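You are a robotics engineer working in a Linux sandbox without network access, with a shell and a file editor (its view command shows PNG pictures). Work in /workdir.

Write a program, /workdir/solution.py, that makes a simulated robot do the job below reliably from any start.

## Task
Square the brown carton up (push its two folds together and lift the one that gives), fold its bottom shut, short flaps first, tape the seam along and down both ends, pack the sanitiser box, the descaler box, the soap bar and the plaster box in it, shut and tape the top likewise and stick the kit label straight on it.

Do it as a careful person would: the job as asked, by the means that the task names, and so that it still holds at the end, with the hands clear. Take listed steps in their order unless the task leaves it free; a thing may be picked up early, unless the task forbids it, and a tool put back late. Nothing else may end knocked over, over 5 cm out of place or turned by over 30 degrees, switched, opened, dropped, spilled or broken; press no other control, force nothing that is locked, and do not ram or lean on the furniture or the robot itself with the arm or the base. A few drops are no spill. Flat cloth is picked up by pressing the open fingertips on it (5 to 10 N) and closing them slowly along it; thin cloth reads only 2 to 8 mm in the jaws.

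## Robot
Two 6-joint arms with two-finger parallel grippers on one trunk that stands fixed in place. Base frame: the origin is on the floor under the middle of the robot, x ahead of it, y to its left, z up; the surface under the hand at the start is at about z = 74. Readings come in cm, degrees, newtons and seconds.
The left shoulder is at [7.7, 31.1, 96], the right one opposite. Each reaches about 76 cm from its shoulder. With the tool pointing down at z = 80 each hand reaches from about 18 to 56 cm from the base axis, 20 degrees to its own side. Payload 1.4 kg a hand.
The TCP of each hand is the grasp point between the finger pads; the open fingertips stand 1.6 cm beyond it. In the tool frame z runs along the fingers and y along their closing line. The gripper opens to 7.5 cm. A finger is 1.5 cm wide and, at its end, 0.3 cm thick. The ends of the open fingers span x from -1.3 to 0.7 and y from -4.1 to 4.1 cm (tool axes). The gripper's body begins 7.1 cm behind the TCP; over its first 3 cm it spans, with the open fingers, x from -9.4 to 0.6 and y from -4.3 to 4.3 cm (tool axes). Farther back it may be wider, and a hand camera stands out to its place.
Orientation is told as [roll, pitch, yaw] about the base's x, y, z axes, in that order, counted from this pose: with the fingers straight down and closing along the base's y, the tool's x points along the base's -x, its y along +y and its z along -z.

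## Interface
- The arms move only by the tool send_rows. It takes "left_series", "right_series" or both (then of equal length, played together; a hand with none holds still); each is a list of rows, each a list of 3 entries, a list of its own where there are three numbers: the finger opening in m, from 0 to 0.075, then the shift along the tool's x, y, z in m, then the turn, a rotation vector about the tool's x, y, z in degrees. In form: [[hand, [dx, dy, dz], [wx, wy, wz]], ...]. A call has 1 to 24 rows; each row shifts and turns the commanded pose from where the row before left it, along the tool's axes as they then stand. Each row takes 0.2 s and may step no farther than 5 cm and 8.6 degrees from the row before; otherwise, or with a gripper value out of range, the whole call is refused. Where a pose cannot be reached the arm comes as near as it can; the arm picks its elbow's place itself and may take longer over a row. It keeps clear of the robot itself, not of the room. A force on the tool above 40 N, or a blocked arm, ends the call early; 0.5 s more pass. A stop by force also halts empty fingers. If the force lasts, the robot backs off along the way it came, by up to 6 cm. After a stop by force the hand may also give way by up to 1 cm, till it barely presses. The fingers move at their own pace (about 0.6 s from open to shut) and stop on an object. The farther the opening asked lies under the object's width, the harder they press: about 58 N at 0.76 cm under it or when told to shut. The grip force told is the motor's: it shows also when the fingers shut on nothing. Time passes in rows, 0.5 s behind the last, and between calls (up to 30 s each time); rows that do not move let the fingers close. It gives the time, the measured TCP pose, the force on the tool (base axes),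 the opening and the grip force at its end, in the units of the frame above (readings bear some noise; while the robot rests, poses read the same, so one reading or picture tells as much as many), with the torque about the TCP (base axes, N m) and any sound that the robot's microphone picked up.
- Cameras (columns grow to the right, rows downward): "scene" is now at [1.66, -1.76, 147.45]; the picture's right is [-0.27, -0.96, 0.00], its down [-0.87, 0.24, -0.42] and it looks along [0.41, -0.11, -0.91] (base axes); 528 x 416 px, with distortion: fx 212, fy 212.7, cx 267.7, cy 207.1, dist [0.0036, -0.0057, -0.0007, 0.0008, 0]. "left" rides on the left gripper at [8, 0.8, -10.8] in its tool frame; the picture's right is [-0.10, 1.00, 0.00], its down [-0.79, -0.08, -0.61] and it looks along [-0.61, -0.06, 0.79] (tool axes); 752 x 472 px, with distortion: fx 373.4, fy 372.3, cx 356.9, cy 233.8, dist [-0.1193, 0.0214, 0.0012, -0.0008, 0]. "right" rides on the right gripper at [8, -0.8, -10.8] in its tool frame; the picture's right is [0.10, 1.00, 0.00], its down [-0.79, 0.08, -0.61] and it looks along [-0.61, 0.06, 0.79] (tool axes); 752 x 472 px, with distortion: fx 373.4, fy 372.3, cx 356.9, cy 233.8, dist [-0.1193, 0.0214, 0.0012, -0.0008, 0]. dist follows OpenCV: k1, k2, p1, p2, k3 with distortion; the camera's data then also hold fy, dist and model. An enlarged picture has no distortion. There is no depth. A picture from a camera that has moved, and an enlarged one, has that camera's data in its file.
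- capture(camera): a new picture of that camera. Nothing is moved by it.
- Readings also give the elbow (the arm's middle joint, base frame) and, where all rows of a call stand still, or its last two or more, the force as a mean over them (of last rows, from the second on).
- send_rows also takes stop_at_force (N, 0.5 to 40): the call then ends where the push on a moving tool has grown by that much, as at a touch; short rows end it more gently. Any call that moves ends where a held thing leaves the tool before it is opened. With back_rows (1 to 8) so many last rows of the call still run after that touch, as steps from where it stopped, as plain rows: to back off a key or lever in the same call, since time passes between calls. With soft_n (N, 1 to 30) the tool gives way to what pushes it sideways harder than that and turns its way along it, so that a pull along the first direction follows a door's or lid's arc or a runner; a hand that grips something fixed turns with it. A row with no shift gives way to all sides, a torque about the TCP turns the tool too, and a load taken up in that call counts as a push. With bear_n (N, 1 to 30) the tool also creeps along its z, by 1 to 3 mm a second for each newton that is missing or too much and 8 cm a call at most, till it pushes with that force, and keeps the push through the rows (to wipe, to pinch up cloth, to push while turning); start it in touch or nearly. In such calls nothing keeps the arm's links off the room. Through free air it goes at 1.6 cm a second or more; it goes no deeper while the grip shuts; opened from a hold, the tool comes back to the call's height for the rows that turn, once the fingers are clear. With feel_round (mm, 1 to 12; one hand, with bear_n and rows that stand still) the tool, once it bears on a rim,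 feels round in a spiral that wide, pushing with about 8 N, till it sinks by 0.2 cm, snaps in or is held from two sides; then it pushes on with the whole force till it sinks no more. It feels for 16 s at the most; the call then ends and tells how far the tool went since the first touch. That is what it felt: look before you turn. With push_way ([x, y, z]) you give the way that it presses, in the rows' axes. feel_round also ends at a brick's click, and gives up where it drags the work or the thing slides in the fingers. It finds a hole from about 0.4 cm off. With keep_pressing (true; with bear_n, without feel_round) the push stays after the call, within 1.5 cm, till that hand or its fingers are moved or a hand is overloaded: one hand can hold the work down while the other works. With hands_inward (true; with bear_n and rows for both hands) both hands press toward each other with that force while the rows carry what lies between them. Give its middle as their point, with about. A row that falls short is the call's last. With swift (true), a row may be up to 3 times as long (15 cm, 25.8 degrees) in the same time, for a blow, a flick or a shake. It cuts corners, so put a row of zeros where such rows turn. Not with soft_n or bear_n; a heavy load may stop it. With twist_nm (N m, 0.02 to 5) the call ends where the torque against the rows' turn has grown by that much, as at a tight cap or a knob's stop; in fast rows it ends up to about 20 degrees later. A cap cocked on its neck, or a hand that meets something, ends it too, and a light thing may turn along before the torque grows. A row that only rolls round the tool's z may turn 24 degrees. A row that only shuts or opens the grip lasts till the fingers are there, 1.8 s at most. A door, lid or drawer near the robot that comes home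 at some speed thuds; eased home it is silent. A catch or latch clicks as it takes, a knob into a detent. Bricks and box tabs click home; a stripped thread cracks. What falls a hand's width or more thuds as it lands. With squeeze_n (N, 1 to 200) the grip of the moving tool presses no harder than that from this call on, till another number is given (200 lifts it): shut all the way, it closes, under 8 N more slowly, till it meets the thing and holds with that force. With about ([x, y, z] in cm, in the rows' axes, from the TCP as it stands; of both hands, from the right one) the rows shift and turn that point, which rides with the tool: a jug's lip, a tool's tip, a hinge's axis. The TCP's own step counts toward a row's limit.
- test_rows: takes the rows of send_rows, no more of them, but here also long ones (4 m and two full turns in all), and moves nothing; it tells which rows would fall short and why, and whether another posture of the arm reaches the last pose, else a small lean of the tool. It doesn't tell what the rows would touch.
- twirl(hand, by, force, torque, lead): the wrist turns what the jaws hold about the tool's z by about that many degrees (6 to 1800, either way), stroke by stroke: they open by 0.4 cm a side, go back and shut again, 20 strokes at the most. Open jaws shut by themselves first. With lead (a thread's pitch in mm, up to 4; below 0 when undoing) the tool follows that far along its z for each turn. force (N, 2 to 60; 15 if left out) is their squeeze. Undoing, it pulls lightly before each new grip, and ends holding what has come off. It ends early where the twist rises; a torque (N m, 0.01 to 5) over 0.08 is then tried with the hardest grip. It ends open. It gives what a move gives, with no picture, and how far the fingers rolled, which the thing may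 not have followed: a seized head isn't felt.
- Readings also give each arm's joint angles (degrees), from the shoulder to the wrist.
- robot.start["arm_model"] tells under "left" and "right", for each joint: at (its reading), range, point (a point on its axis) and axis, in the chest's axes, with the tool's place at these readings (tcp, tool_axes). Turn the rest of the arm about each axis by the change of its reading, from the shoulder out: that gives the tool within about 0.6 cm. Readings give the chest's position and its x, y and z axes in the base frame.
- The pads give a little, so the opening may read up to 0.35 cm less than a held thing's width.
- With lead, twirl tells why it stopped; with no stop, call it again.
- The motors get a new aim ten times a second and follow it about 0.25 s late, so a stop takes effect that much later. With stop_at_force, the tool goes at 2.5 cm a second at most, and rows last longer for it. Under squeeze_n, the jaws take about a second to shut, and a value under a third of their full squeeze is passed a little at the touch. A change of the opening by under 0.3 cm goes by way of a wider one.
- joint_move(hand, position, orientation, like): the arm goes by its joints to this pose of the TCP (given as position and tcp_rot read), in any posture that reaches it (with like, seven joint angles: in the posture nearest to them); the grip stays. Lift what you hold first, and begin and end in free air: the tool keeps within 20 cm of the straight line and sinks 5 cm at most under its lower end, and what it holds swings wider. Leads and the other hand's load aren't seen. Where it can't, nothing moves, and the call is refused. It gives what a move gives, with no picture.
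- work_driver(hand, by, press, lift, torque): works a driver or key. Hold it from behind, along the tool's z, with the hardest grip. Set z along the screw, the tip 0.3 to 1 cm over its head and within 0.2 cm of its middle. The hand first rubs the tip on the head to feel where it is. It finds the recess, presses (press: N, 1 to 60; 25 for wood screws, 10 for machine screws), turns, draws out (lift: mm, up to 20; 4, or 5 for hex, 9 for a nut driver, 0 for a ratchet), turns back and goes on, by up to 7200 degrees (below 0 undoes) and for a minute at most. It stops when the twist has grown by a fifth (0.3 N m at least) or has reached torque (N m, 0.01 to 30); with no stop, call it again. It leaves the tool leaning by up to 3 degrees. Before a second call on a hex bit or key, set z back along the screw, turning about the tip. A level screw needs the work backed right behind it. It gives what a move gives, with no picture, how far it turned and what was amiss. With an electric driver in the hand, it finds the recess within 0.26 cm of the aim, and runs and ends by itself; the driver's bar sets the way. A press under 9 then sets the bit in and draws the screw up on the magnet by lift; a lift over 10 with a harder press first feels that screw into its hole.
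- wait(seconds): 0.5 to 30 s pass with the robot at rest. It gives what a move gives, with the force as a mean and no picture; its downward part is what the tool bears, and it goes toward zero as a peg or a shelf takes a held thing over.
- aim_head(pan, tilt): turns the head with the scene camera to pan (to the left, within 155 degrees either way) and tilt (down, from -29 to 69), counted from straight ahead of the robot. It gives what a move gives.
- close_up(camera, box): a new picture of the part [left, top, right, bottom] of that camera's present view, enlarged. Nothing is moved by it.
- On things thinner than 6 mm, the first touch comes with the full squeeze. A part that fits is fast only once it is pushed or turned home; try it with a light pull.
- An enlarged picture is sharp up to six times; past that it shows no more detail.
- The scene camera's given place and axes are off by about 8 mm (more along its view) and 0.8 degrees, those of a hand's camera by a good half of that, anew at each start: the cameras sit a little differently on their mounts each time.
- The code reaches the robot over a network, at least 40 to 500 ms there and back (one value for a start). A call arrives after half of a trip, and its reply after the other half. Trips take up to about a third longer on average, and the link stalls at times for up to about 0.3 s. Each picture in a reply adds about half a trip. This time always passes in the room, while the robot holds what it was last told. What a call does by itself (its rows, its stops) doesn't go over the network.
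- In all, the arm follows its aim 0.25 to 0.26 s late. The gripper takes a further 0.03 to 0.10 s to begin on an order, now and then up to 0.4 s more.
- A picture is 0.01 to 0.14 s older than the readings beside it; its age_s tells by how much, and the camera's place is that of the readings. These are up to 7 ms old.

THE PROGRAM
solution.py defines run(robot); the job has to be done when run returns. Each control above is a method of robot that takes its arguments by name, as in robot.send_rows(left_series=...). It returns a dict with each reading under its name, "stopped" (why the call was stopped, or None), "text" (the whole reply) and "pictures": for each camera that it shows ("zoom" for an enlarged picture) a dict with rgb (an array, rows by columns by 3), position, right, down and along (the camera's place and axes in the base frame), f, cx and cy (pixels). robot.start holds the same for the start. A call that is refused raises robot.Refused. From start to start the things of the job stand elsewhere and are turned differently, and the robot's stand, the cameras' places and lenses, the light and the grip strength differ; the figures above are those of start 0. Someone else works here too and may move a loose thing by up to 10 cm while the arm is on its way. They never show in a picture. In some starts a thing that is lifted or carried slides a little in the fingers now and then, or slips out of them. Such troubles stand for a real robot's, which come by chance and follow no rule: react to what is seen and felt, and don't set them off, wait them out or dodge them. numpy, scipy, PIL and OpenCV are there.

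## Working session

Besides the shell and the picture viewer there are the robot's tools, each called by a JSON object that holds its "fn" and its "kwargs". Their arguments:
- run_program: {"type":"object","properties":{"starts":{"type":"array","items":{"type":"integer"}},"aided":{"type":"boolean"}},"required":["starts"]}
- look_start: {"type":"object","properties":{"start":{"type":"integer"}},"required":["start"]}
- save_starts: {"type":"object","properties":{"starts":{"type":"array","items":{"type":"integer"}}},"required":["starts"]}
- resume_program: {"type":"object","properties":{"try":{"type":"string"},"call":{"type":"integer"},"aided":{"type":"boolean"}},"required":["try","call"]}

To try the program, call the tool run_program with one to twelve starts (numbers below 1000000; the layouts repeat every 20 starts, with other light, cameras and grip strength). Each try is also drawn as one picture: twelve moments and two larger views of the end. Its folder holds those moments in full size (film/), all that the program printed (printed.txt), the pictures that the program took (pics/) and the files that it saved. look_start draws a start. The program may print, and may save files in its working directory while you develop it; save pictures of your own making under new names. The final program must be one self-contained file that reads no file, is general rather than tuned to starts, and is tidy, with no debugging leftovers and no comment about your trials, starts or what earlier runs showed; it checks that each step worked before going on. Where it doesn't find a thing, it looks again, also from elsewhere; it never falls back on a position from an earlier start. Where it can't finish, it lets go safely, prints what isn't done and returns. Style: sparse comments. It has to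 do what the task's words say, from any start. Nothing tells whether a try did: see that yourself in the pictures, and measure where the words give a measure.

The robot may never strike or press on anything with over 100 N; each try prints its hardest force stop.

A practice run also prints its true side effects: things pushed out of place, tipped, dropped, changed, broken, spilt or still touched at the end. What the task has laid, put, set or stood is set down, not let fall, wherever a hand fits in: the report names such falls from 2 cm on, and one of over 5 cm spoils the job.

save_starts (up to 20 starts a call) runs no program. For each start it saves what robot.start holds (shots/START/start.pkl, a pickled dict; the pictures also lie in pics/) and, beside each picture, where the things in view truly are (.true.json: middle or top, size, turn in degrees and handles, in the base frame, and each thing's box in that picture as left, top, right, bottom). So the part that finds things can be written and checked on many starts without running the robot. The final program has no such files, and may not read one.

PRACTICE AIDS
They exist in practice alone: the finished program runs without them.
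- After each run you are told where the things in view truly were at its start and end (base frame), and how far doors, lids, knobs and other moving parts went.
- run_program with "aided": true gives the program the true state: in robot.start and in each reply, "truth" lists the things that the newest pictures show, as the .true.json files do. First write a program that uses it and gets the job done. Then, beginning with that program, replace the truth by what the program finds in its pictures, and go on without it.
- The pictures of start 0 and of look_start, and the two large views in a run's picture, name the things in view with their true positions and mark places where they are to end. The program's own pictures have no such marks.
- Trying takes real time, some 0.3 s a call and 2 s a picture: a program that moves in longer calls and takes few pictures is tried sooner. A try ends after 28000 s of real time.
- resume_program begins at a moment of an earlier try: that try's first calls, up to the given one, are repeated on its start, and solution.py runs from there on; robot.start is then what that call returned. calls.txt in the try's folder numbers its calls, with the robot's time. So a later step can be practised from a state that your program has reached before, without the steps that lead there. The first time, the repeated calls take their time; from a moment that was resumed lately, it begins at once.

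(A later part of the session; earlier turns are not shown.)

```bash
cd /workdir; ls; wc -l src/*.py dev/*.py tools/*; ls runs | tail -5
```

```text
dev
pics
runs
shots
solution.py
src
start0
tools
view
  140 src/a_kin.py
  143 src/b_motion.py
   70 dev/dbg.py
   52 dev/exp_square.py
   28 dev/exp_stand.py
  184 dev/flow.py
   58 dev/kin.py
   63 dev/lib.py
   10 dev/runner.py
   14 tools/bp.py
   26 tools/dry.py
   12 tools/fit.py
   27 tools/fitlim.py
    3 tools/go.sh
    8 tools/h.py
    6 tools/last.sh
   18 tools/mont.py
   31 tools/plan.py
    6 tools/rec.py
   11 tools/s2.py
   15 tools/s3.py
   12 tools/s4.py
   14 tools/s5.py
   29 tools/s6.py
    9 tools/sheet.py
   22 tools/standup.py
 1011 total
057_start2
058_start2
059_start2
060_start2
061_start2
```

```bash
cd /workdir; cat src/a_kin.py src/b_motion.py
```

```text
from collections import namedtuple

import cv2
import numpy as np
from scipy import ndimage, optimize
from scipy.spatial.transform import Rotation

LEFT, RIGHT = HANDS = ('left', 'right')
X, Y, Z = np.eye(3)
ZERO = np.zeros(3)
DOWN = np.diag([-1.0, 1.0, -1.0])


class Trouble(Exception):
    """A step did not work."""


def vec(*values):
    return np.array(values, float)


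def unit(v):
    return np.asarray(v, float) / np.linalg.norm(v)


def norm(v):
    return float(np.linalg.norm(v))


def wrap(angle, period=360.0):
    return (angle + period / 2) % period - period / 2


def sin(angle):
    return np.sin(np.radians(angle))


def cos(angle):
    return np.cos(np.radians(angle))


def bearing(v):
    return float(np.degrees(np.arctan2(v[1], v[0])))


def rot(rotvec):
    return cv2.Rodrigues(np.radians(np.asarray(rotvec, float)))[0]


def rotvec(R):
    return Rotation.from_matrix(R).as_rotvec(degrees=True)


def Rx(angle):
    return rot(angle * X)


def Ry(angle):
    return rot(angle * Y)


def Rz(angle):
    return rot(angle * Z)


def frame(z, x):
    z = unit(z)
    x = unit(x - z * np.dot(x, z))
    return np.column_stack([x, np.cross(z, x), z])


# ---------------------------------------------------------------- arms

class Arm:
    """Kinematics and compliance of one arm (cm, degrees, newtons)."""

    LOW = vec(-148, -88, 2, -88, 2, -118)
    HIGH = vec(173, 118, 175, 88, 178, 118)
    UPPER, FORE, LINK, BEND = 26.4, 25.23, 7.4, 13.76
    TIP = vec(4.45, 0, 16.63)
    STIFFNESS = np.radians(vec(8000, 8000, 8000, 1000, 1000, 1000))
    FRICTION = vec(0.28, 0.48, 0.65, 0.77, 0.75, 0.76)
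    LOAD_FRICTION = vec(0, 0.43, 0.2, 0.62, 0.85, 0) / 30
    MOST_LEAD = 9.6

    def __init__(self, name):
        self.side = 1 if name == RIGHT else -1
        self.base = vec(6, -30 * self.side, 96)

    def chain(self, q):
        """Shoulder, elbow, two wrist joints, TCP and the tool's axes."""
        out = vec(cos(q[0]), self.side * sin(q[0]), 0)
        points = [self.base + 2 * out]
        pitch = q[1] + q[2] + q[3]
        for length, angle in (self.UPPER, q[1]), (self.FORE, q[1] + q[2] - self.BEND), (self.LINK, pitch):
            points.append(points[-1] + length * (out * sin(angle) + Z * cos(angle)))
        R = Rz(self.side * q[0]) @ Ry(pitch - 180) @ Rx(self.side * (90 - q[4])) @ Rz(-self.side * q[5]) @ DOWN
        return points + [points[-1] + R @ self.TIP], R

    def pose(self, q):
        points, R = self.chain(q)
        return points[-1], R

    def solve(self, p, R):
        """Joint angles for a pose and the room left to the limits (below 0: out of reach)."""
        wrist = p - R @ self.TIP - self.base
        azimuth = bearing(wrist)
        M = Rz(-azimuth) @ R @ DOWN
        pitch = (np.degrees(np.arctan2(M[0, 2], M[2, 2])) + 240) % 360 - 60
        lean = -np.degrees(np.arcsin(np.clip(M[1, 2], -1, 1)))
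        roll = np.degrees(np.arctan2(M[1, 0], M[1, 1]))
        r = np.hypot(*wrist[:2]) - 2 - self.LINK * sin(pitch)
        h = wrist[2] - self.LINK * cos(pitch)
        span = np.hypot(r, h)
        a, b = self.UPPER, self.FORE
        elbow = np.degrees(np.arccos(np.clip((span ** 2 - a * a - b * b) / (2 * a * b), -1, 1)))
        shoulder = np.degrees(np.arctan2(r, h) - np.arctan2(b * sin(elbow), a + b * cos(elbow)))
        elbow += self.BEND
        q = vec(self.side * azimuth, shoulder, elbow, pitch - shoulder - elbow, 90 - self.side * lean, -self.side * roll)
        return q, min((q - self.LOW).min(), (self.HIGH - q).min(), 4 * (a + b - span - 0.5))

    def jacobian(self, q):
        (_, *points), R = self.chain(q)
        out = vec(cos(q[0]), self.side * sin(q[0]), 0)
        across = np.cross(Z, out)
        pitch = q[1] + q[2] + q[3]
        lean = self.side * (out * cos(pitch) - Z * sin(pitch))
        axes = [self.side * Z, across, across, across, lean, self.side * R[:, 2]]
        pivots = [self.base, self.base + 2 * out, points[0], points[1], points[2], points[2]]
        return np.array([np.r_[np.cross(a, points[-1] - o), a] for a, o in zip(axes, pivots)]).T

    def deflection(self, q, load):
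        """How far the joints' aims must lead for the tool to exert this force and torque."""
        return self.jacobian(q).T @ load / self.STIFFNESS

    def friction(self, q):
        return self.FRICTION + self.LOAD_FRICTION * abs(self.jacobian(q)[2])

    def load(self, q, deflection):
        return np.linalg.lstsq(self.jacobian(q).T, deflection * self.STIFFNESS, rcond=1e-4)[0]


Way = namedtuple('Way', 'p R force torque grip', defaults=(None, ZERO, ZERO, None))


class Hand:
    """What one hand was last told: the pose it should have and the command that leads it there."""

    def __init__(self, name, reading):
        self.name = name
        self.arm = Arm(name)
        self.grip = float(np.clip(reading[name + '_opening'], 0, 7.5))
        self.read(reading)
        self.rest()

    def read(self, reading):
        self.p = vec(*reading[self.name + '_position'])
        self.R = Rotation.from_euler('xyz', reading[self.name + '_tcp_rot'], degrees=True).as_matrix() @ DOWN
        self.force = vec(*reading[self.name + '_force'])
        self.opening = reading[self.name + '_opening']
        self.q = self.arm.solve(self.p, self.R)[0]

    def rest(self):
        self.goal = Way(self.p, self.R, grip=self.grip)
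        self.command = (self.p, self.R)
        self.lead = np.zeros(6)

    def swing(self, *ways):
        """Ways that lead through the given ones by even turns of the joints."""
        out, last = [], self.goal
        for way in ways:
            way = self.complete(way, last)
            a, b = (self.arm.solve(w.p, w.R)[0] for w in (last, way))
            count = 1 + int(abs(b - a).max() / 10)
            for k in range(1, count):
                p, R = self.arm.pose(a + (b - a) * k / count)
                out.append(between(last, way, k / count)._replace(p=p, R=R))
            out.append(way)
            last = way
        return out

    def complete(self, way, before):
        return Way(np.asarray(way.p, float), before.R if way.R is None else way.R, np.asarray(way.force, float),
                   np.asarray(way.torque, float), before.grip if way.grip is None else way.grip)

    def commands(self, ways):
        """Commanded poses for these ways, with the joints' give and friction allowed for."""
        arm, lead, out = self.arm, self.lead, []
        last = arm.solve(self.goal.p, self.goal.R)[0]
        for way in ways:
            q, room = arm.solve(way.p, way.R)
            if room < (-2 if way is ways[-1] else -20):
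                raise Trouble(f'the {self.name} hand cannot reach {way.p.round()}')
            friction = arm.friction(q)
            lead = np.clip(lead + 3 * (q - last), np.minimum(lead, -friction), np.maximum(lead, friction))
            give = lead + arm.deflection(q, np.r_[way.force, way.torque])
            aim = q + give * min(1, arm.MOST_LEAD / (norm(arm.pose(q + give)[0] - way.p) + 1e-6))
            aim = np.clip(aim, arm.LOW + 0.5, arm.HIGH - 0.5)
            aim[2] = max(aim[2], arm.BEND + 8)
            out.append((way, arm.pose(aim), lead))
            last = q
        return out


def between(a, b, t):
    return Way(a.p + t * (b.p - a.p), a.R @ rot(t * rotvec(a.R.T @ b.R)), a.force + t * (b.force - a.force),
               a.torque + t * (b.torque - a.torque), b.grip)


class Body:
    """The robot with both hands."""

    def __init__(self, robot):
        self.robot = robot
        self.hands = {name: Hand(name, robot.start) for name in HANDS}
        self.left, self.right = self.hands[LEFT], self.hands[RIGHT]
        self.reply = robot.start

    def call(self, control, **arguments):
        self.reply = getattr(self.robot, control)(**arguments)
        for hand in self.hands.values():
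            if hand.name + '_position' in self.reply:
                hand.read(self.reply)
        return self.reply

    def move(self, step=3.0, hold=0, **tracks):
        """Leads the hands named through their ways, in step with each other. False if a stop ended it."""
        options = {key: tracks.pop(key) for key in list(tracks) if key not in HANDS}
        tracks = {name: [ways] if isinstance(ways, Way) else list(ways) for name, ways in tracks.items()}
        dense = {name: [] for name in tracks}
        last = {name: self.hands[name].goal for name in tracks}
        for i in range(max(map(len, tracks.values()))):
            goal = {name: self.hands[name].complete(ways[min(i, len(ways) - 1)], last[name])
                    for name, ways in tracks.items()}
            count = 1 + int(max(max(norm(goal[n].p - last[n].p), norm(rotvec(last[n].R.T @ goal[n].R)) / 2,
                                    norm(goal[n].force - last[n].force) / 2) for n in tracks) / step)
            for name in tracks:
                dense[name] += [between(last[name], goal[name], (k + 1) / count) for k in range(count)]
                self.hands[name].grip = goal[name].grip
            last = goal
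        return self.play({name: self.hands[name].commands(ways + ways[-1:] * hold) for name, ways in dense.items()},
                         **options)

    def play(self, plans, **options):
        rows = {name: [] for name in plans}
        pose = {name: self.hands[name].command for name in plans}
        for entries in zip(*plans.values()):
            steps = {name: (entry[1][0] - pose[name][0], rotvec(pose[name][1].T @ entry[1][1]))
                     for name, entry in zip(plans, entries)}
            parts = 1 + int(max(max(norm(shift) / 4.9, norm(turn) / 8.4) for shift, turn in steps.values()))
            for name, (way, _, lead) in zip(plans, entries):
                shift, turn = steps[name][0] / parts, steps[name][1] / parts
                for _ in range(parts):
                    p, R = pose[name]
                    pose[name] = (p + shift, R @ rot(turn))
                    rows[name].append(([way.grip / 100, (R.T @ shift / 100).tolist(), turn.tolist()],
                                       way, pose[name], lead))
        for first in range(0, len(rows[next(iter(plans))]), 24):
            batch = {name: entries[first:first + 24] for name, entries in rows.items()}
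            reply = self.call('send_rows', **{name + '_series': [e[0] for e in entries]
                                              for name, entries in batch.items()}, **options)
            for name, entries in batch.items():
                hand = self.hands[name]
                _, hand.goal, hand.command, hand.lead = entries[-1]
            if reply['stopped']:
                for name in batch:
                    self.hands[name].rest()
                return False
        return True

    def settle(self, *names, within=0.2, tries=2):
        """In free air: takes out what friction has left between the hands and their goals."""
        for _ in range(tries):
            off = [hand for hand in map(self.hands.get, names) if norm(hand.p - hand.goal.p) > within]
            if not off:
                break
            for hand in off:
                error = hand.arm.solve(hand.goal.p, hand.goal.R)[0] - hand.q
                hand.lead = np.clip(hand.lead + error, -2.5, 2.5)
            self.move(hold=1, **{hand.name: hand.goal._replace(grip=None) for hand in off})

    def set_grip(self, name, opening, **options):
        return self.move(hold=3, **{name: self.hands[name].goal._replace(grip=opening)}, **options)
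```

```bash
cd /workdir; cat dev/flow.py
```

```text
TABLE=74.0
class Place:
    def __init__(s,origin,yaw): s.o=vec(origin[0],origin[1],TABLE); s.yaw=yaw; s.R=Rz(yaw); s.u,s.v=s.R[:,0],s.R[:,1]
    def __call__(s,a,b,z=0): return s.o+a*s.u+b*s.v+z*Z
def lean(toward,angle,x): return frame(unit(toward)*sin(angle)-Z*cos(angle),x)
def see_flat(b):
    c=b.truth()['C']; return Place(vec(*c['centre'])-10*Rz(c['yaw'])@X,c['yaw'])
def see_box(b):
    c,R=dbg.pose(b.truth()); yaw=wrap(bearing(R[:,0]),180); P('   box',c.round(1),round(yaw),'tilt',round(np.degrees(np.arccos(min(1,abs(R[2,1])))))); return Place(c,yaw)

def crack(b):
    at=see_flat(b); S,A=at.u,at.v
    RL=Rz(-45)@Ry(-30)@DOWN
    RR=lambda l: lean(A,l,-S)
    d=unit(at(17,1)-at(22,-12))
    H=lambda f: tip(at(17,1,1.2),RL,-11*Z-f*d)
    b.move(left=[tip(at(-5,0,18),RL,g=0),tip(at(17,1,4),RL)],right=[tip(at(24,-8,18),Rz(-45)@Ry(-15)@DOWN,g=0),tip(at(22,-13.7,3),RR(0),g=0)],hold=2)
    b.settle(LEFT,RIGHT)
    b.move(left=tip(at(17,1,1),RL),right=tip(at(22,-13.7,0),RR(0),(0,0,-1)),step=1)
    b.move(left=[H(0),H(3)],step=.7)
    b.move(right=[tip(at(22,-12.3),RR(0),-Z),tip(at(22,-12.2),RR(0),3*d-Z)],step=.5)
    b.move(right=[tip(at(22,-11.9,0),RR(38),5*d)],step=1)
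    fs=lambda a: np.interp(a,[0,35,65,80],[5,3,2,2])
    ft=lambda a: np.interp(a,[0,13,80],[0,3.5,7])
    b.move(right=[tip(at(22,-5-6.8*cos(a),.3+6.8*sin(a)),RR(38),fs(a)*(d*cos(a)-Z*sin(a))+ft(a)*(d*sin(a)+Z*cos(a))) for a in (6,13,20,28,36,44)],step=.7)
    b.call('wait',seconds=3); b.truth()
    b.move(right=tip(at(22,-12.5,3.6),RR(38)),step=1)
    b.move(left=[tip(at(17,1,1),RL),tip(at(10,0,8),RL)],right=tip(at(25,-14,8),RR(25)),step=2)

def square(b):
    at=see_flat(b); S,A=at.u,at.v
    dl=Rz(-20)@A
    RP=lean(dl,50,Rz(90)@dl)
    Rr=lambda l: lean(-S,l,-A)
    a0=-4
    P2=lambda th,r=14: at(20+r*cos(th),a0,.35+r*sin(th))
    b.move(left=[tip(at(12,-14,8),RP),tip(at(17,-13.5,2.2),RP)],right=[tip(at(35.5,-8,9),Rr(10)),tip(at(35.5,a0,4),Rr(20))]); b.settle(LEFT,RIGHT)
    b.move(left=[tip(at(17.3,-10.2,1),RP),tip(at(17.3,-10.2,.3),RP,-2*Z)],right=tip(at(35.5,a0,.1),Rr(20)),step=1)
    Pn=lambda F: tip(at(17.3,-10.2,.3),RP,-12*Z+F)
    b.move(left=Pn(ZERO),step=1)
    e=unit(at(17.3,-9)-at(34,a0))
    b.move(left=Pn(-3*e),right=tip(at(34,a0,.1),Rr(20),5*e),step=.5)
    def W(th,k=1):
        t=e*sin(th)+Z*cos(th); r=e*cos(th)-Z*sin(th)
        F=np.interp(th,[0,45,90],[5,4,1])*r+np.interp(th,[0,25,135],[1,3,4])*t
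        p=P2(th)+.4*S*np.interp(th,[0,60],[0,1])-Z*np.interp(th,[0,15,90],[.5,1,1.5]) if th<95 else P2(th,12.5)+.6*(S*sin(th)-Z*cos(th))
        return tip(p,Rr(np.interp(th,[0,60,100],[20,10,20])),k*F)
    b.move(right=[W(th) for th in (10,25,45,65,85,100,115,128,137)],step=.8); b.truth()
    b.call('wait',seconds=5)
    b.move(right=[W(th,0) for th in (128,115,100,85,75)],step=.8)
    b.move(left=[tip(at(17.3,-10.2,.6),RP),tip(at(16,-15,4),RP)],step=1)
    b.move(left=tip(at(12,-16,14),lean(Rz(-45)@A,45,Rz(45)@A)),right=Way(vec(38,-36,98),DOWN))


def pinch(end,side,splay,beta,along,flip,r=4.6):
    "TCP pose in the carton's axes for a pinch of a long flap"
    out=end*Y*cos(splay)+side*Z*sin(splay)
    z=-out*cos(beta)+X*sin(beta); y=flip*np.cross(out,X)
    return vec(along,end*5.05,side*7.17)+r*out,np.column_stack([np.cross(y,z),y,z])
def room(b,name,ways):
    return min(b.hands[name].arm.solve(w.p,w.R)[1] for w in ways)
def carry(b,paths,grips):
    G=lambda g,c,R,back=0,grip=None: Way(c+R@(g[0]-back*g[1][:,2]),R@g[1],grip=grip)
    sc=[(room(b,n,[G(g,*poses[0],6),G(g,*poses[-1],5)]+[G(g,*p) for p in poses]),n,i,k) for k,poses in enumerate(paths) for i,g in enumerate(grips) for n in HANDS]
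    s,name,i,k=max(sc); g=grips[i]; poses=paths[k]; P('   carry',name,i,k,round(s))
    M=lambda ways,**k: b.move(**{name:ways},**k)
    first=G(g,*poses[0],6,4)
    M([first._replace(p=vec(*first.p[:2],max(first.p[2],100))),first]); M(G(g,*poses[0]),step=1.5,hold=2); b.settle(name)
    b.truth(); b.set_grip(name,0); b.truth()
    M([G(g,*p) for p in poses[1:-1]],hold=2,step=2); b.settle(name); b.truth()
    M(G(g,poses[-1][0]-.4*Z,poses[-1][1]),step=.7,hold=2); b.truth()
    b.set_grip(name,3); M(G(g,*poses[-1],5),step=1.5)
    return name
def low(R): return TABLE+abs(R[2])@vec(10.4,12.2,7.4)
def park(b,*names):
    b.move(**{n:Way(vec(34,(20 if n==LEFT else -36),102),Rz(-20 if n==LEFT else 0)@Ry(-15)@DOWN) for n in names})
def stand(b):
    T=b.truth(); y0=T['C']['yaw']; c=vec(*T['C']['centre'])+7.17*Z
    c1=vec(41,-14,86.2); poses=[(c,Rz(y0))]
    for t in np.linspace(0,1,9):
        R=Rz(y0+t*(-45-y0))@Rx(-90*t); p=c+(c1-c)*t; p[2]=low(R)+2; poses.append((p,R))
    poses.append((c1,R))
    sp=-T['back bottom flap']['now']
    park(b,carry(b,[poses],[pinch(-1,1,sp,be,-2,1) for be in (60,50,40)]))
    see_box(b)
def swivel(b,x,y,yaw):
    T=b.truth(); c,R=dbg.pose(T); end=1 if R[2,1]>0 else -1
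    y0=bearing(R[:,0]); R=Rz(y0)@Rx(90*end); c1=vec(x,y,c[2]); paths=[]
    d=wrap(yaw-y0,180)
    for turn in d,d-180*np.sign(d):
        paths.append([(c,R)]+[(c+(c1-c)*t+1.5*Z,Rz(turn*t)@R) for t in np.linspace(0,1,7)]+[(c1,Rz(turn)@R)])
    grips=[pinch(end,side,-T[k]['now'],be,0,fl) for side,nm in ((1,'back'),(-1,'front')) for k in [nm+(' top' if end>0 else ' bottom')+' flap'] if k in T for be in (-15,0,15) for fl in (1,-1)]
    park(b,carry(b,paths,grips)); see_box(b)
def across(b): swivel(b,42,-12,-90)
def along(b): swivel(b,40,-13,-35)

def pair(b,at,half,rim,hands,angles,forces,r=5.3,wait=4):
    e=at.u if at.u[1]<0 else -at.u
    inn={LEFT:e,RIGHT:-e}
    nrm=lambda n,ph: inn[n]*cos(ph)-Z*sin(ph)
    def W(n,ph,f=0,r=r,gap=.5):
        return tip(at(0,0,rim)-half*inn[n]+r*(inn[n]*sin(ph)+Z*cos(ph))-gap*nrm(n,ph),hands(inn[n],ph),f*nrm(n,ph),0)
    a=angles[0]
    b.move(**{n:b.hands[n].swing(W(n,a,r=10,gap=4)) for n in HANDS})
    for n,o in (RIGHT,LEFT),(LEFT,RIGHT):
        b.move(**{n:W(n,a,gap=3),o:W(o,0,r=0,gap=4)},step=2); b.settle(LEFT,RIGHT)
        b.move(**{n:[W(n,ph,f) for ph,f in zip(angles,forces)],o:[W(o,0,max(0,f*cos(ph)) if ph<50 else 0,r=0) for ph,f in zip(angles,forces)]},step=.7)
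        b.call('wait',seconds=wait); b.truth()
        b.move(**{n:[W(n,angles[-1]-10),W(n,75,gap=1.5),W(n,40,gap=4)],o:W(o,0,r=0,gap=4)},step=1.5)
        b.move(**{n:W(n,0,r=6,gap=4),o:W(o,0,r=6,gap=5)})
def short_flaps(b,rim=16.9):
    global VERBOSE
    at=see_box(b)
    pair(b,at,10.17,rim,lambda inn,ph: lean(inn,35,-inn),(-10,0,20,45,70,90,110,130),(0,0,3.5,4,4.5,4.5,4.5,5))
    VERBOSE=False; park(b,LEFT,RIGHT); see_box(b); b.zoom(at(0,0,17),75)

def long_flaps(b,rim=17.25):
    at=see_box(b); at=Place(at.o,at.yaw-90); e=at.v*np.sign(at.v[0])
    def hands(inn,ph):
        return frame(.6*inn+(.7 if inn[1]<0 else .2)*e-Z,-e if inn[1]<0 else -X)
    pair(b,at,7.17,rim,hands,(-25,0,15,30,50,70,88),(0,1,6,7,7,7,9),wait=3)
    park(b,LEFT,RIGHT); see_box(b)
TILT=15; GU=4
def gun_way(roller,e,gam,F=ZERO,grip=None):
    m=Rz(90)@e; u=e*cos(gam)-Z*sin(gam); v=Z*cos(gam)+e*sin(gam)
    arm=(23.3-GU)*u-3.2*v
    return Way(roller-arm,frame(m*cos(TILT)+u*sin(TILT),u),F+4.5*Z,np.cross(arm,F)+np.cross(6*u,4.5*Z),grip)
def lying(at,z,sx,load=0,grip=None):
    t=TILT if sx>0 else 10
    return Way(at(GU if sx>0 else 2,0,2.2+z),frame(-Z*cos(t)+at.u*sin(t),sx*at.u),load*4.5*Z,load*np.cross(7*at.u,4.5*Z),grip)
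def grab(b,at,sx):
    b.move(right=b.right.swing(lying(at,12,sx,grip=5),lying(at,6,sx))); b.settle(RIGHT)
    b.move(right=lying(at,0,sx),step=1.5); b.settle(RIGHT); b.set_grip(RIGHT,0); P('   grip',b.right.opening)
def drop(b,at,sx):
    b.move(right=lying(at,2,sx,1),step=1.5); b.settle(RIGHT)
    b.move(right=[lying(at,0,sx,1),lying(at,0,sx)],step=.7,hold=1); b.set_grip(RIGHT,5)
    b.move(right=lying(at,10,sx))
HOME=Place((38.3,-47.4),8); REST=Place((41,-55),60)
def take_gun(b):
    grab(b,HOME,-1); b.move(right=lying(HOME,3,-1,1),step=1.5); b.move(right=lying(REST,3,-1,1),step=2); drop(b,REST,-1)
    grab(b,REST,1); b.move(right=lying(REST,14,1,1),step=2,hold=2)
def hold(b,top=17.6):
    at=see_box(b); b.extra={'at':(at.o,at.yaw)}
    d=Rz(-15)@at.u; R=lean(d,45,-d)
    H=lambda z,f=0,g=6: tip(at(-4,0,top+z),R,-f*Z,g)
    b.move(left=b.left.swing(H(10),H(6))); b.settle(LEFT)
    b.move(left=[H(3,3),H(0,12),H(0,16)],step=1,hold=2); b.truth()
def aim(b,top=17.6):
    at=Place(*b.extra['at'])
    w=gun_way(at(15,0,top-3),at.u,100); q=b.right.arm.solve(w.p,w.R)[0]; p,R=b.right.arm.pose(q-vec(20,0,0,0,0,0))
    ws=b.right.swing(w._replace(p=p,R=R),w)
    if os.getcwd()=='/tmp/dry':
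        for w in ws: P('  roller',(w.p+w.R@vec(18.6,-3.2,5)).round(),round(b.right.arm.solve(w.p,w.R)[1]))
    b.move(right=ws,step=2); b.settle(RIGHT)
    b.zoom(at(6,0,25),90); b.call('capture',camera='left')
    P([t for t in b.reply['truth'] if 'gun' in t['name'] or 'tape' in t['name']],at(15,0,top-3))
def tape1(b,top=17.4):
    global VERBOSE
    at=Place((39.6,-14.3),-29); e=at.u; b.extra={'at':(at.o,at.yaw)}; VERBOSE=True
    G=lambda a,z,gam,F=ZERO: gun_way(at(a,-.5,top+z),e,gam,F)
    b.move(right=[G(13,-4.5,100),G(11.7,-4.5,100),G(11.6,-4.5,100,-2.5*e)],step=1,hold=4)
    b.move(right=[G(11.6,-1,100,-2.5*e)],step=.6)
    b.move(right=[G(10.35+1.3*cos(a),1.3*sin(a),100-a/9,-(e*cos(a)+Z*sin(a))*(1+a/40)) for a in (0,30,60,90)],step=.6)
    b.move(right=[G(5,1.3,80,-6*Z)],step=.6); b.truth(); VERBOSE=False
    R=frame(-.8*at.v+.5*e-Z,-e)
    b.move(left=[b.left.goal._replace(force=ZERO,torque=ZERO),Way(b.left.goal.p+5*Z+3*at.v)],step=1.5)
    b.move(left=[tip(at(-1,5.5,top+4),R,g=0),tip(at(-1,5.5,top),R),tip(at(-1,5.5,top),R,-12*Z)],step=1.5)
def tape2(b,top=17.4):
    global VERBOSE
    at=Place(*b.extra['at']); e=at.u; VERBOSE=True
    G=lambda a,z,gam,F=ZERO: gun_way(at(a,-.5,top+z),e,gam,F)
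    b.move(right=[G(-7.5,1.3,80,-6*Z)],step=.6)
    b.move(right=[G(-9,1.3,80),G(-17.8,1.6,80)],step=.6)
    for d in (20,40,50,60,70,80):
        b.move(right=G(-10.35-7.5*cos(d)-1.3*sin(d),1.3*cos(d)-7.5*sin(d),80),step=.6)
        if 'snap' in b.reply['text']: break
    b.move(right=G(-21,-2,80),step=1)
    b.move(right=G(-21,3,80),step=1); b.call('capture',camera='left')
def gun_down(b,top=17.4):
    at=Place(*b.extra['at']); g=b.right.goal._replace(force=4.5*Z)
    b.move(right=g._replace(p=g.p+vec(0,0,3)),left=[b.left.goal._replace(force=ZERO,torque=ZERO),Way(b.left.goal.p+6*Z+6*at.v)],step=1.5)
    park(b,LEFT)
    b.move(right=b.right.swing(gun_way(at(-6,-4,top+6),at.u,85),gun_way(at(10,-4,top+5),at.u,85),gun_way(at(20,-14,top),at.u,85),lying(REST,14,1,1)),step=2); drop(b,REST,1)
    b.zoom(at(-2,0,14),55)
```

```bash
cd /workdir; cat dev/dbg.py; cat tools/go.sh tools/dry.py tools/last.sh tools/h.py tools/s6.py dev/runner.py
```

```text
# development only: logging wrapper round the program's classes
import json, glob, pickle, os, numpy as np
np.set_printoptions(precision=2,suppress=True,linewidth=190)
def load(ns):
    for f in sorted(glob.glob('/workdir/src/*.py')): exec(compile(open(f).read(),f,'exec'),ns)
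    Body,rotvec=ns['Body'],ns['rotvec']
    log=open('log.txt','w'); rec=open('rec.jsonl','w')
    def P(*a): print(*a,file=log,flush=True)
    play=Body.play
    def play2(s,plans,**o):
        ok=play(s,plans,**o); r=s.reply
        for n,pl in plans.items():
            h=s.hands[n]; w=pl[-1][0]
            print(json.dumps({'h':n,'q':h.q.tolist(),'goal':h.arm.solve(w.p,w.R)[0].tolist(),'cmd':h.arm.solve(*pl[-1][1])[0].tolist(),'F':w.force.tolist(),'ok':ok}),file=rec,flush=True)
            if ns.get('VERBOSE',True) or not ok: P(n[0].upper(),r['clock'],w.p.round(1),'err',(h.p-w.p).round(1),rotvec(h.R@w.R.T).round(),'F',h.force.round(),'o',h.opening,(r['stopped'] or '')[:260],[l for l in r['text'].split('\n') if 'sound' in l or 'heard' in l] or '')
        return ok
    Body.play=play2
    def zoom(s,P_,w,cam='scene'):
        if os.getcwd()=='/tmp/dry': return
        p=s.robot.start['pictures'].get(cam) if cam=='scene' and not hasattr(s,'view') else None
        p=p or getattr(s,'view',None) if cam=='scene' else s.robot.capture(camera=cam)['pictures'][cam]
        if p is None: p=s.view=s.robot.capture(camera=cam)['pictures'][cam]
        d=np.array(P_)-p['position']; z=d@p['along']
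        u,v=p['cx']+p['f']*(d@p['right'])/z, p['cy']+p['f']*(d@p['down'])/z
        H,W=p['rgb'].shape[:2]; hh=w*H/W
        u=min(max(u,w),W-w); v=min(max(v,hh),H-hh)
        return s.call('close_up',camera=cam,box=[int(u-w),int(v-hh),int(u+w),int(v+hh)])
    def truth(s,show=True):
        T={t['name'].replace('brown carton','').strip() or 'C':t for t in s.reply.get('truth') or []}
        c=T.get('C')
        if show: P('   T',c and (c['centre'],c['yaw'],c['tilt']),' '.join(''.join(w[0] for w in n.split())+'=%.0f'%t['now'] for n,t in T.items() if 'now' in t))
        return T
    states={}
    call=Body.call
    def call2(s,c,**k):
        r=call(s,c,**k); s.clock=r.get('clock',getattr(s,'clock',0)); s.full=r if 'clock' in r else getattr(s,'full',r); return r
    Body.call=call2
    def mark(s,name,**extra):
        key=(s.clock,tuple(s.left.p),tuple(s.right.p))
        states[key]=({n:(tuple(h.goal),h.command,h.lead,h.grip) for n,h in s.hands.items()},extra)
        pickle.dump(states,open('states.pkl','wb')); pickle.dump({k:v for k,v in s.full.items() if k!='pictures'}|{'pictures':s.robot.start['pictures']},open(name+'.pkl','wb')); P('MARK',name,s.clock)
    init=Body.__init__
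    def init2(s,robot):
        init(s,robot); r=robot.start; s.extra={}
        if r['clock']>0:
            for f in sorted(glob.glob('/workdir/runs/*/states.pkl'),key=os.path.getmtime,reverse=True):
                for key,(st,extra) in pickle.load(open(f,'rb')).items():
                    if abs(key[0]-r['clock'])<3 and np.allclose(key[1]+key[2],r['left_position']+r['right_position'],atol=.4):
                        for n,(g,c,l,gr) in st.items():
                            h=s.hands[n]; h.goal,h.command,h.lead,h.grip=ns['Way'](*g),c,l,gr
                        s.extra=extra; P('resumed',f); return
            P('NO STATE FOUND')
    Body.__init__=init2; Body.mark=mark
    ns['tip']=ns.get('tip') or (lambda p,R,F=np.zeros(3),g=None,off=np.zeros(3): ns['Way'](np.array(p,float)-R@(1.4*ns['Z']+off),R,np.array(F,float),np.cross(R@(1.4*ns['Z']+off),F),g))
    Body.zoom=zoom; Body.truth=truth; ns['P']=P
def pose(T,th=None):
    "tube centre and axes [S,A,U] fitted to the parts in view"
    if os.environ.get('BOX'):
        from scipy.spatial.transform import Rotation
        x,y,z,yaw,end=map(float,os.environ['BOX'].split(','))
        return np.array([x,y,z]),Rotation.from_euler('xz',[90*end,yaw],degrees=True).as_matrix()
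    L={'front bottom flap':(0,-5.05,-7.17),'back bottom flap':(0,-5.05,7.17),'left bottom flap':(-10.17,-4.7,0),'right bottom flap':(10.17,-4.7,0)}
    L.update({k.replace('bottom','top'):(v[0],-v[1],v[2]) for k,v in list(L.items())})
    a=[v for k,v in L.items() if k in T]; w=[T[k]['pivot'] for k in L if k in T]
    for k,v in {'C':(0,0,-7.17),'back wall':(0,0,7.17),'left wall':(-10.17,0,0),'right wall':(10.17,0,0)}.items():
        if k in T: a.append(v); w.append(T[k]['centre'])
    a,w=np.array(a,float),np.array(w,float)
    from scipy.spatial.transform import Rotation
    R=Rotation.align_vectors(w-w.mean(0),a-a.mean(0))[0].as_matrix()
    return w.mean(0)-R@a.mean(0),R
#!/bin/bash
# go.sh "stages": write solution.py for these stages
sed "s/@STAGES@/$1/" /workdir/dev/runner.py > /workdir/solution.py
import sys,pickle,runpy,os,json,numpy as np
sys.path.insert(0,'/workdir/dev')
from kin import *
class Mock:
    Refused=RuntimeError
    def __init__(s,st):
        s.start=st; s.r=dict(st); s.c={h:(V(*st[h+'_position']),ori(*st[h+'_tcp_rot'])) for h in('left','right')}
    def send_rows(s,left_series=None,right_series=None,**kw):
        s.r=dict(s.r)
        for h,rows in(('left',left_series),('right',right_series)):
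            if not rows: continue
            p,R=s.c[h]
            for g,d,w in rows:
                assert np.linalg.norm(d)<=.05 and np.linalg.norm(w)<=8.6 and 0<=g<=.075,(g,d,w)
                p=p+R@np.array(d)*100; R=R@rotv(w)
            s.c[h]=(p,R); s.r[h+'_position']=p.tolist(); s.r[h+'_tcp_rot']=rpy(R).tolist(); s.r[h+'_opening']=g*100
        s.r['stopped']=None
        return s.r
    def __getattr__(s,n): return lambda **k: s.r
a=sys.argv[1]
st=pickle.load(open(f'/workdir/shots/{a}/start.pkl' if a.isdigit() else a,'rb'))
if a.isdigit(): st['truth']=json.load(open(f'/workdir/shots/{a}/pics/000_scene.true.json'))['things']
for t in st['truth']:
    if a.isdigit() and 'back bottom' in t['name']: t['now']=-22
os.makedirs('/tmp/dry',exist_ok=True); os.chdir('/tmp/dry')
runpy.run_path('/workdir/solution.py')['run'](Mock(st)); print('dry ok')
#!/bin/bash
# last.sh cols width pattern : print the log and make a sheet of the newest run
rm -f /workdir/view/a.png
d=$(ls -d /workdir/runs/*|sort -V|tail -1); echo $d; cat $d/log.txt | sed -E "s/ (${HIDE:-xx})=-?[0-9]+//g; s/ +$//" | cut -c1-${W:-150} | tail -n ${N:-60}
python3 /workdir/tools/sheet.py a ${1:-4} ${2:-400} $(ls $d/pics/*.png 2>/dev/null | tail -n +${S:-4} | grep -E "${3:-.}") 2>/dev/null
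grep MARK $d/log.txt | while read a n t; do echo "$n call $(awk -v t=$t '$2<=t+0.06 && $4!="close_up" && $4!="capture"{n=$1}END{print n}' $d/calls.txt)"; done
import glob,sys,itertools,numpy as np
sys.path.insert(0,'/workdir/dev')
for f in sorted(glob.glob('/workdir/src/*.py')): exec(open(f).read())
exec(open('/workdir/dev/flow.py').read())
np.set_printoptions(precision=1,suppress=True,linewidth=160)
ARM={n:Arm(n) for n in HANDS}
def tip(p,R,F=ZERO,g=None,off=ZERO): return Way(np.array(p,float)-R@(1.4*Z+off),R,np.array(F,float),ZERO,g)
def rm(n,ways): return min(ARM[n].solve(w.p,w.R)[1] for w in ways)
exec(open('/workdir/tools/s3.py').read().split('path=')[0])
path=((12.5,-4.5,98),(11.6,-1,98),(10,1.3,85),(0,1.3,62),(-10,1.3,44),(-11.6,-1,40),(-11.6,-4.5,40))
def balls(n,w,gun=None):
    q,r=ARM[n].solve(w.p,w.R); P,R=ARM[n].chain(q)
    B=[(P[0]+t*(P[1]-P[0]),4) for t in (.3,.65,1)]+[(P[1]+t*(P[2]-P[1]),4) for t in (.25,.5,.75,1)]+[(P[3],4.5)]
    B+=[(w.p+R@vec(*o),s) for o,s in (((-4.45,0,-10),5),((-2,0,-3),2),((8,0,-10.8),2),((-10,0,-14),3.5))]
    if gun is not None:
        u=R@vec(cos(gun),0,sin(gun)); v=R@Y*np.sign((R@Y)@np.cross(R@vec(sin(gun),0,-cos(gun)),u))
        B+=[(w.p+a*u,2) for a in (-9,-5,0)]+[(w.p+8.7*u+2.6*v+3*(u*cos(k)+v*sin(k)),3) for k in (0,90,180,270)]
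    return np.array([b[0] for b in B]),np.array([b[1] for b in B]),r
def gap(A,B): return (np.linalg.norm(A[0][:,None]-B[0][None],axis=2)-A[1][:,None]-B[1][None]).min()
def score(xc,yc,az,t,tops=(91.4,84.6)):
    s=99; why=''
    e=Rz(az)@X; m=Rz(90)@e
    for top in tops:
        Rs=[balls(RIGHT,G((xc,yc),az,a,top+z,g,t,4,1),t) for a,z,g in path]
        c=[(min(r[2] for r in Rs)/3,'r'),(min((np.hypot(*r[0][:,:2].T)-r[1]).min() for r in Rs)-5,'m')]
        if min(c)[0]>0:
            best=-99
            for a,li,al in itertools.product((0,5),(.7,1.1),(.3,.8)):
                L=balls(LEFT,tip(vec(xc,yc,top)+a*e+5.5*m,frame(-li*m+al*e-Z,-e)))
                best=max(best,min(L[2]/3,min(gap(L,r) for r in Rs[2:])))
            c.append((best,'h'))
        s,why=min((s,why),min(c))
    return s,why
if __name__=='__main__':
  for yc in -4,-10,-16,-22,-28:
    for xc in 34,38,42,46,50:
        print(yc,xc,*['%d:%d%s/%d'%(az,*r) for az in (-20,-30,-40,-50,-60,-70,-80) for r in [max((*score(xc,yc,az,t),t) for t in (-20,-10,0,10,20,30))] if r[0]>0])
import sys,os
sys.path.insert(0,'/workdir/dev')
import dbg; dbg.load(globals())
exec(open('/workdir/dev/flow.py').read())
STAGES='@STAGES@'.split()
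def run(robot):
    global VERBOSE
    b=Body(robot)
    for name in STAGES:
        VERBOSE=False; P('==',name); globals()[name](b); b.mark(name,**b.extra)
```

View /workdir/start0/pics/000_scene.png

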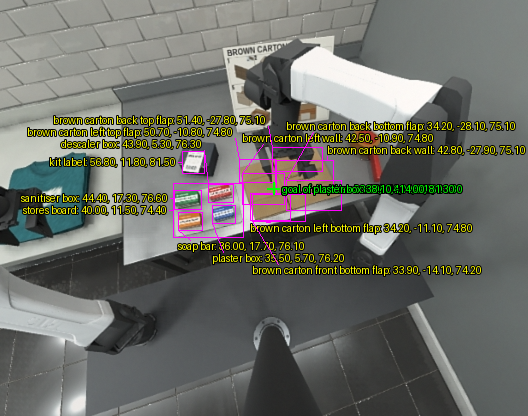

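```bash
cd /workdir; cat tools/s3.py | head -12; for d in runs/0*; do n=$(ls $d/pics/*.png 2>/dev/null | grep -c -E "zoom|right"); [ $n -gt 1 ] && echo -n "$(basename $d):$n "; done; echo; ls runs/001*/pics runs/002*/pics runs/057*/pics runs/058*/pics runs/060*/pics | grep png | tr '\n' ' '; ls view
```

```text
exec(open('/workdir/tools/h.py').read())
def G(c,az,a,z,gam,t,gu=3,sx=-1):
    e=Rz(az)@X; m=Rz(90)@e; u=e*cos(gam)-Z*sin(gam); v=Z*cos(gam)+e*sin(gam)
    roller=vec(*c,0)+a*e+z*Z; p=roller-(23.3-gu)*u+3.2*v
    return Way(p,frame(m*cos(t)+u*sin(t),sx*u))
path=((12.5,-3,95),(11.6,-3,95),(11.6,-.5,90),(10,1.3,75),(0,1.3,80),(-10,1.3,95),(-17,1.3,100),(-16,-4,105))
for sx in -1,1:
 for xc in 35,38,41,44,47:
  res=[]
  for t,yc,az in itertools.product((0,8,15,22,30,38,45),(-27,-22,-17,-12,-7),(-100,-90,-80,-70,-60,-50,-40,-30,-25,-20,-15,-10,-5,0,10)):
    r=[rm(RIGHT,[G((xc,yc),az,a,top+z,g,t,sx=sx) for a,z,g in path]) for top in (91.6,84.8)]
    res.append((round(min(r)),t,yc,az,round(r[1])))
004_start0:5 005_start0:10 006_start0:5 007_start0:12 009_start0:8 010_start0:7 011_start0:7 012_start0:14 013_start0:3 014_start0:3 015_start0:3 016_start0:7 017_start2:6 018_start2:6 019_start2:6 020_start2:6 021_start2:7 022_start2:8 023_start2:5 024_start2:5 025_start2:6 026_start2:9 027_start2:7 028_start2:8 031_start2:15 032_start2:6 035_start2:6 037_start2:7 038_start2:4 040_start2:3 042_start2:3 043_start2:6 044_start2:3 047_start2:4 053_start2:4 054_start2:4 059_start2:4 
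000_left.png 000_right.png 000_scene.png 163_scene.png 164_zoom.png 165_left.png 160_scene.png 161_zoom.png 162_left.png 196_scene.png 197_zoom.png a.png
b.png
m0.png
m1.png
m2.png
m3.pngls: cannot access 'runs/001*/pics': No such file or directory
```

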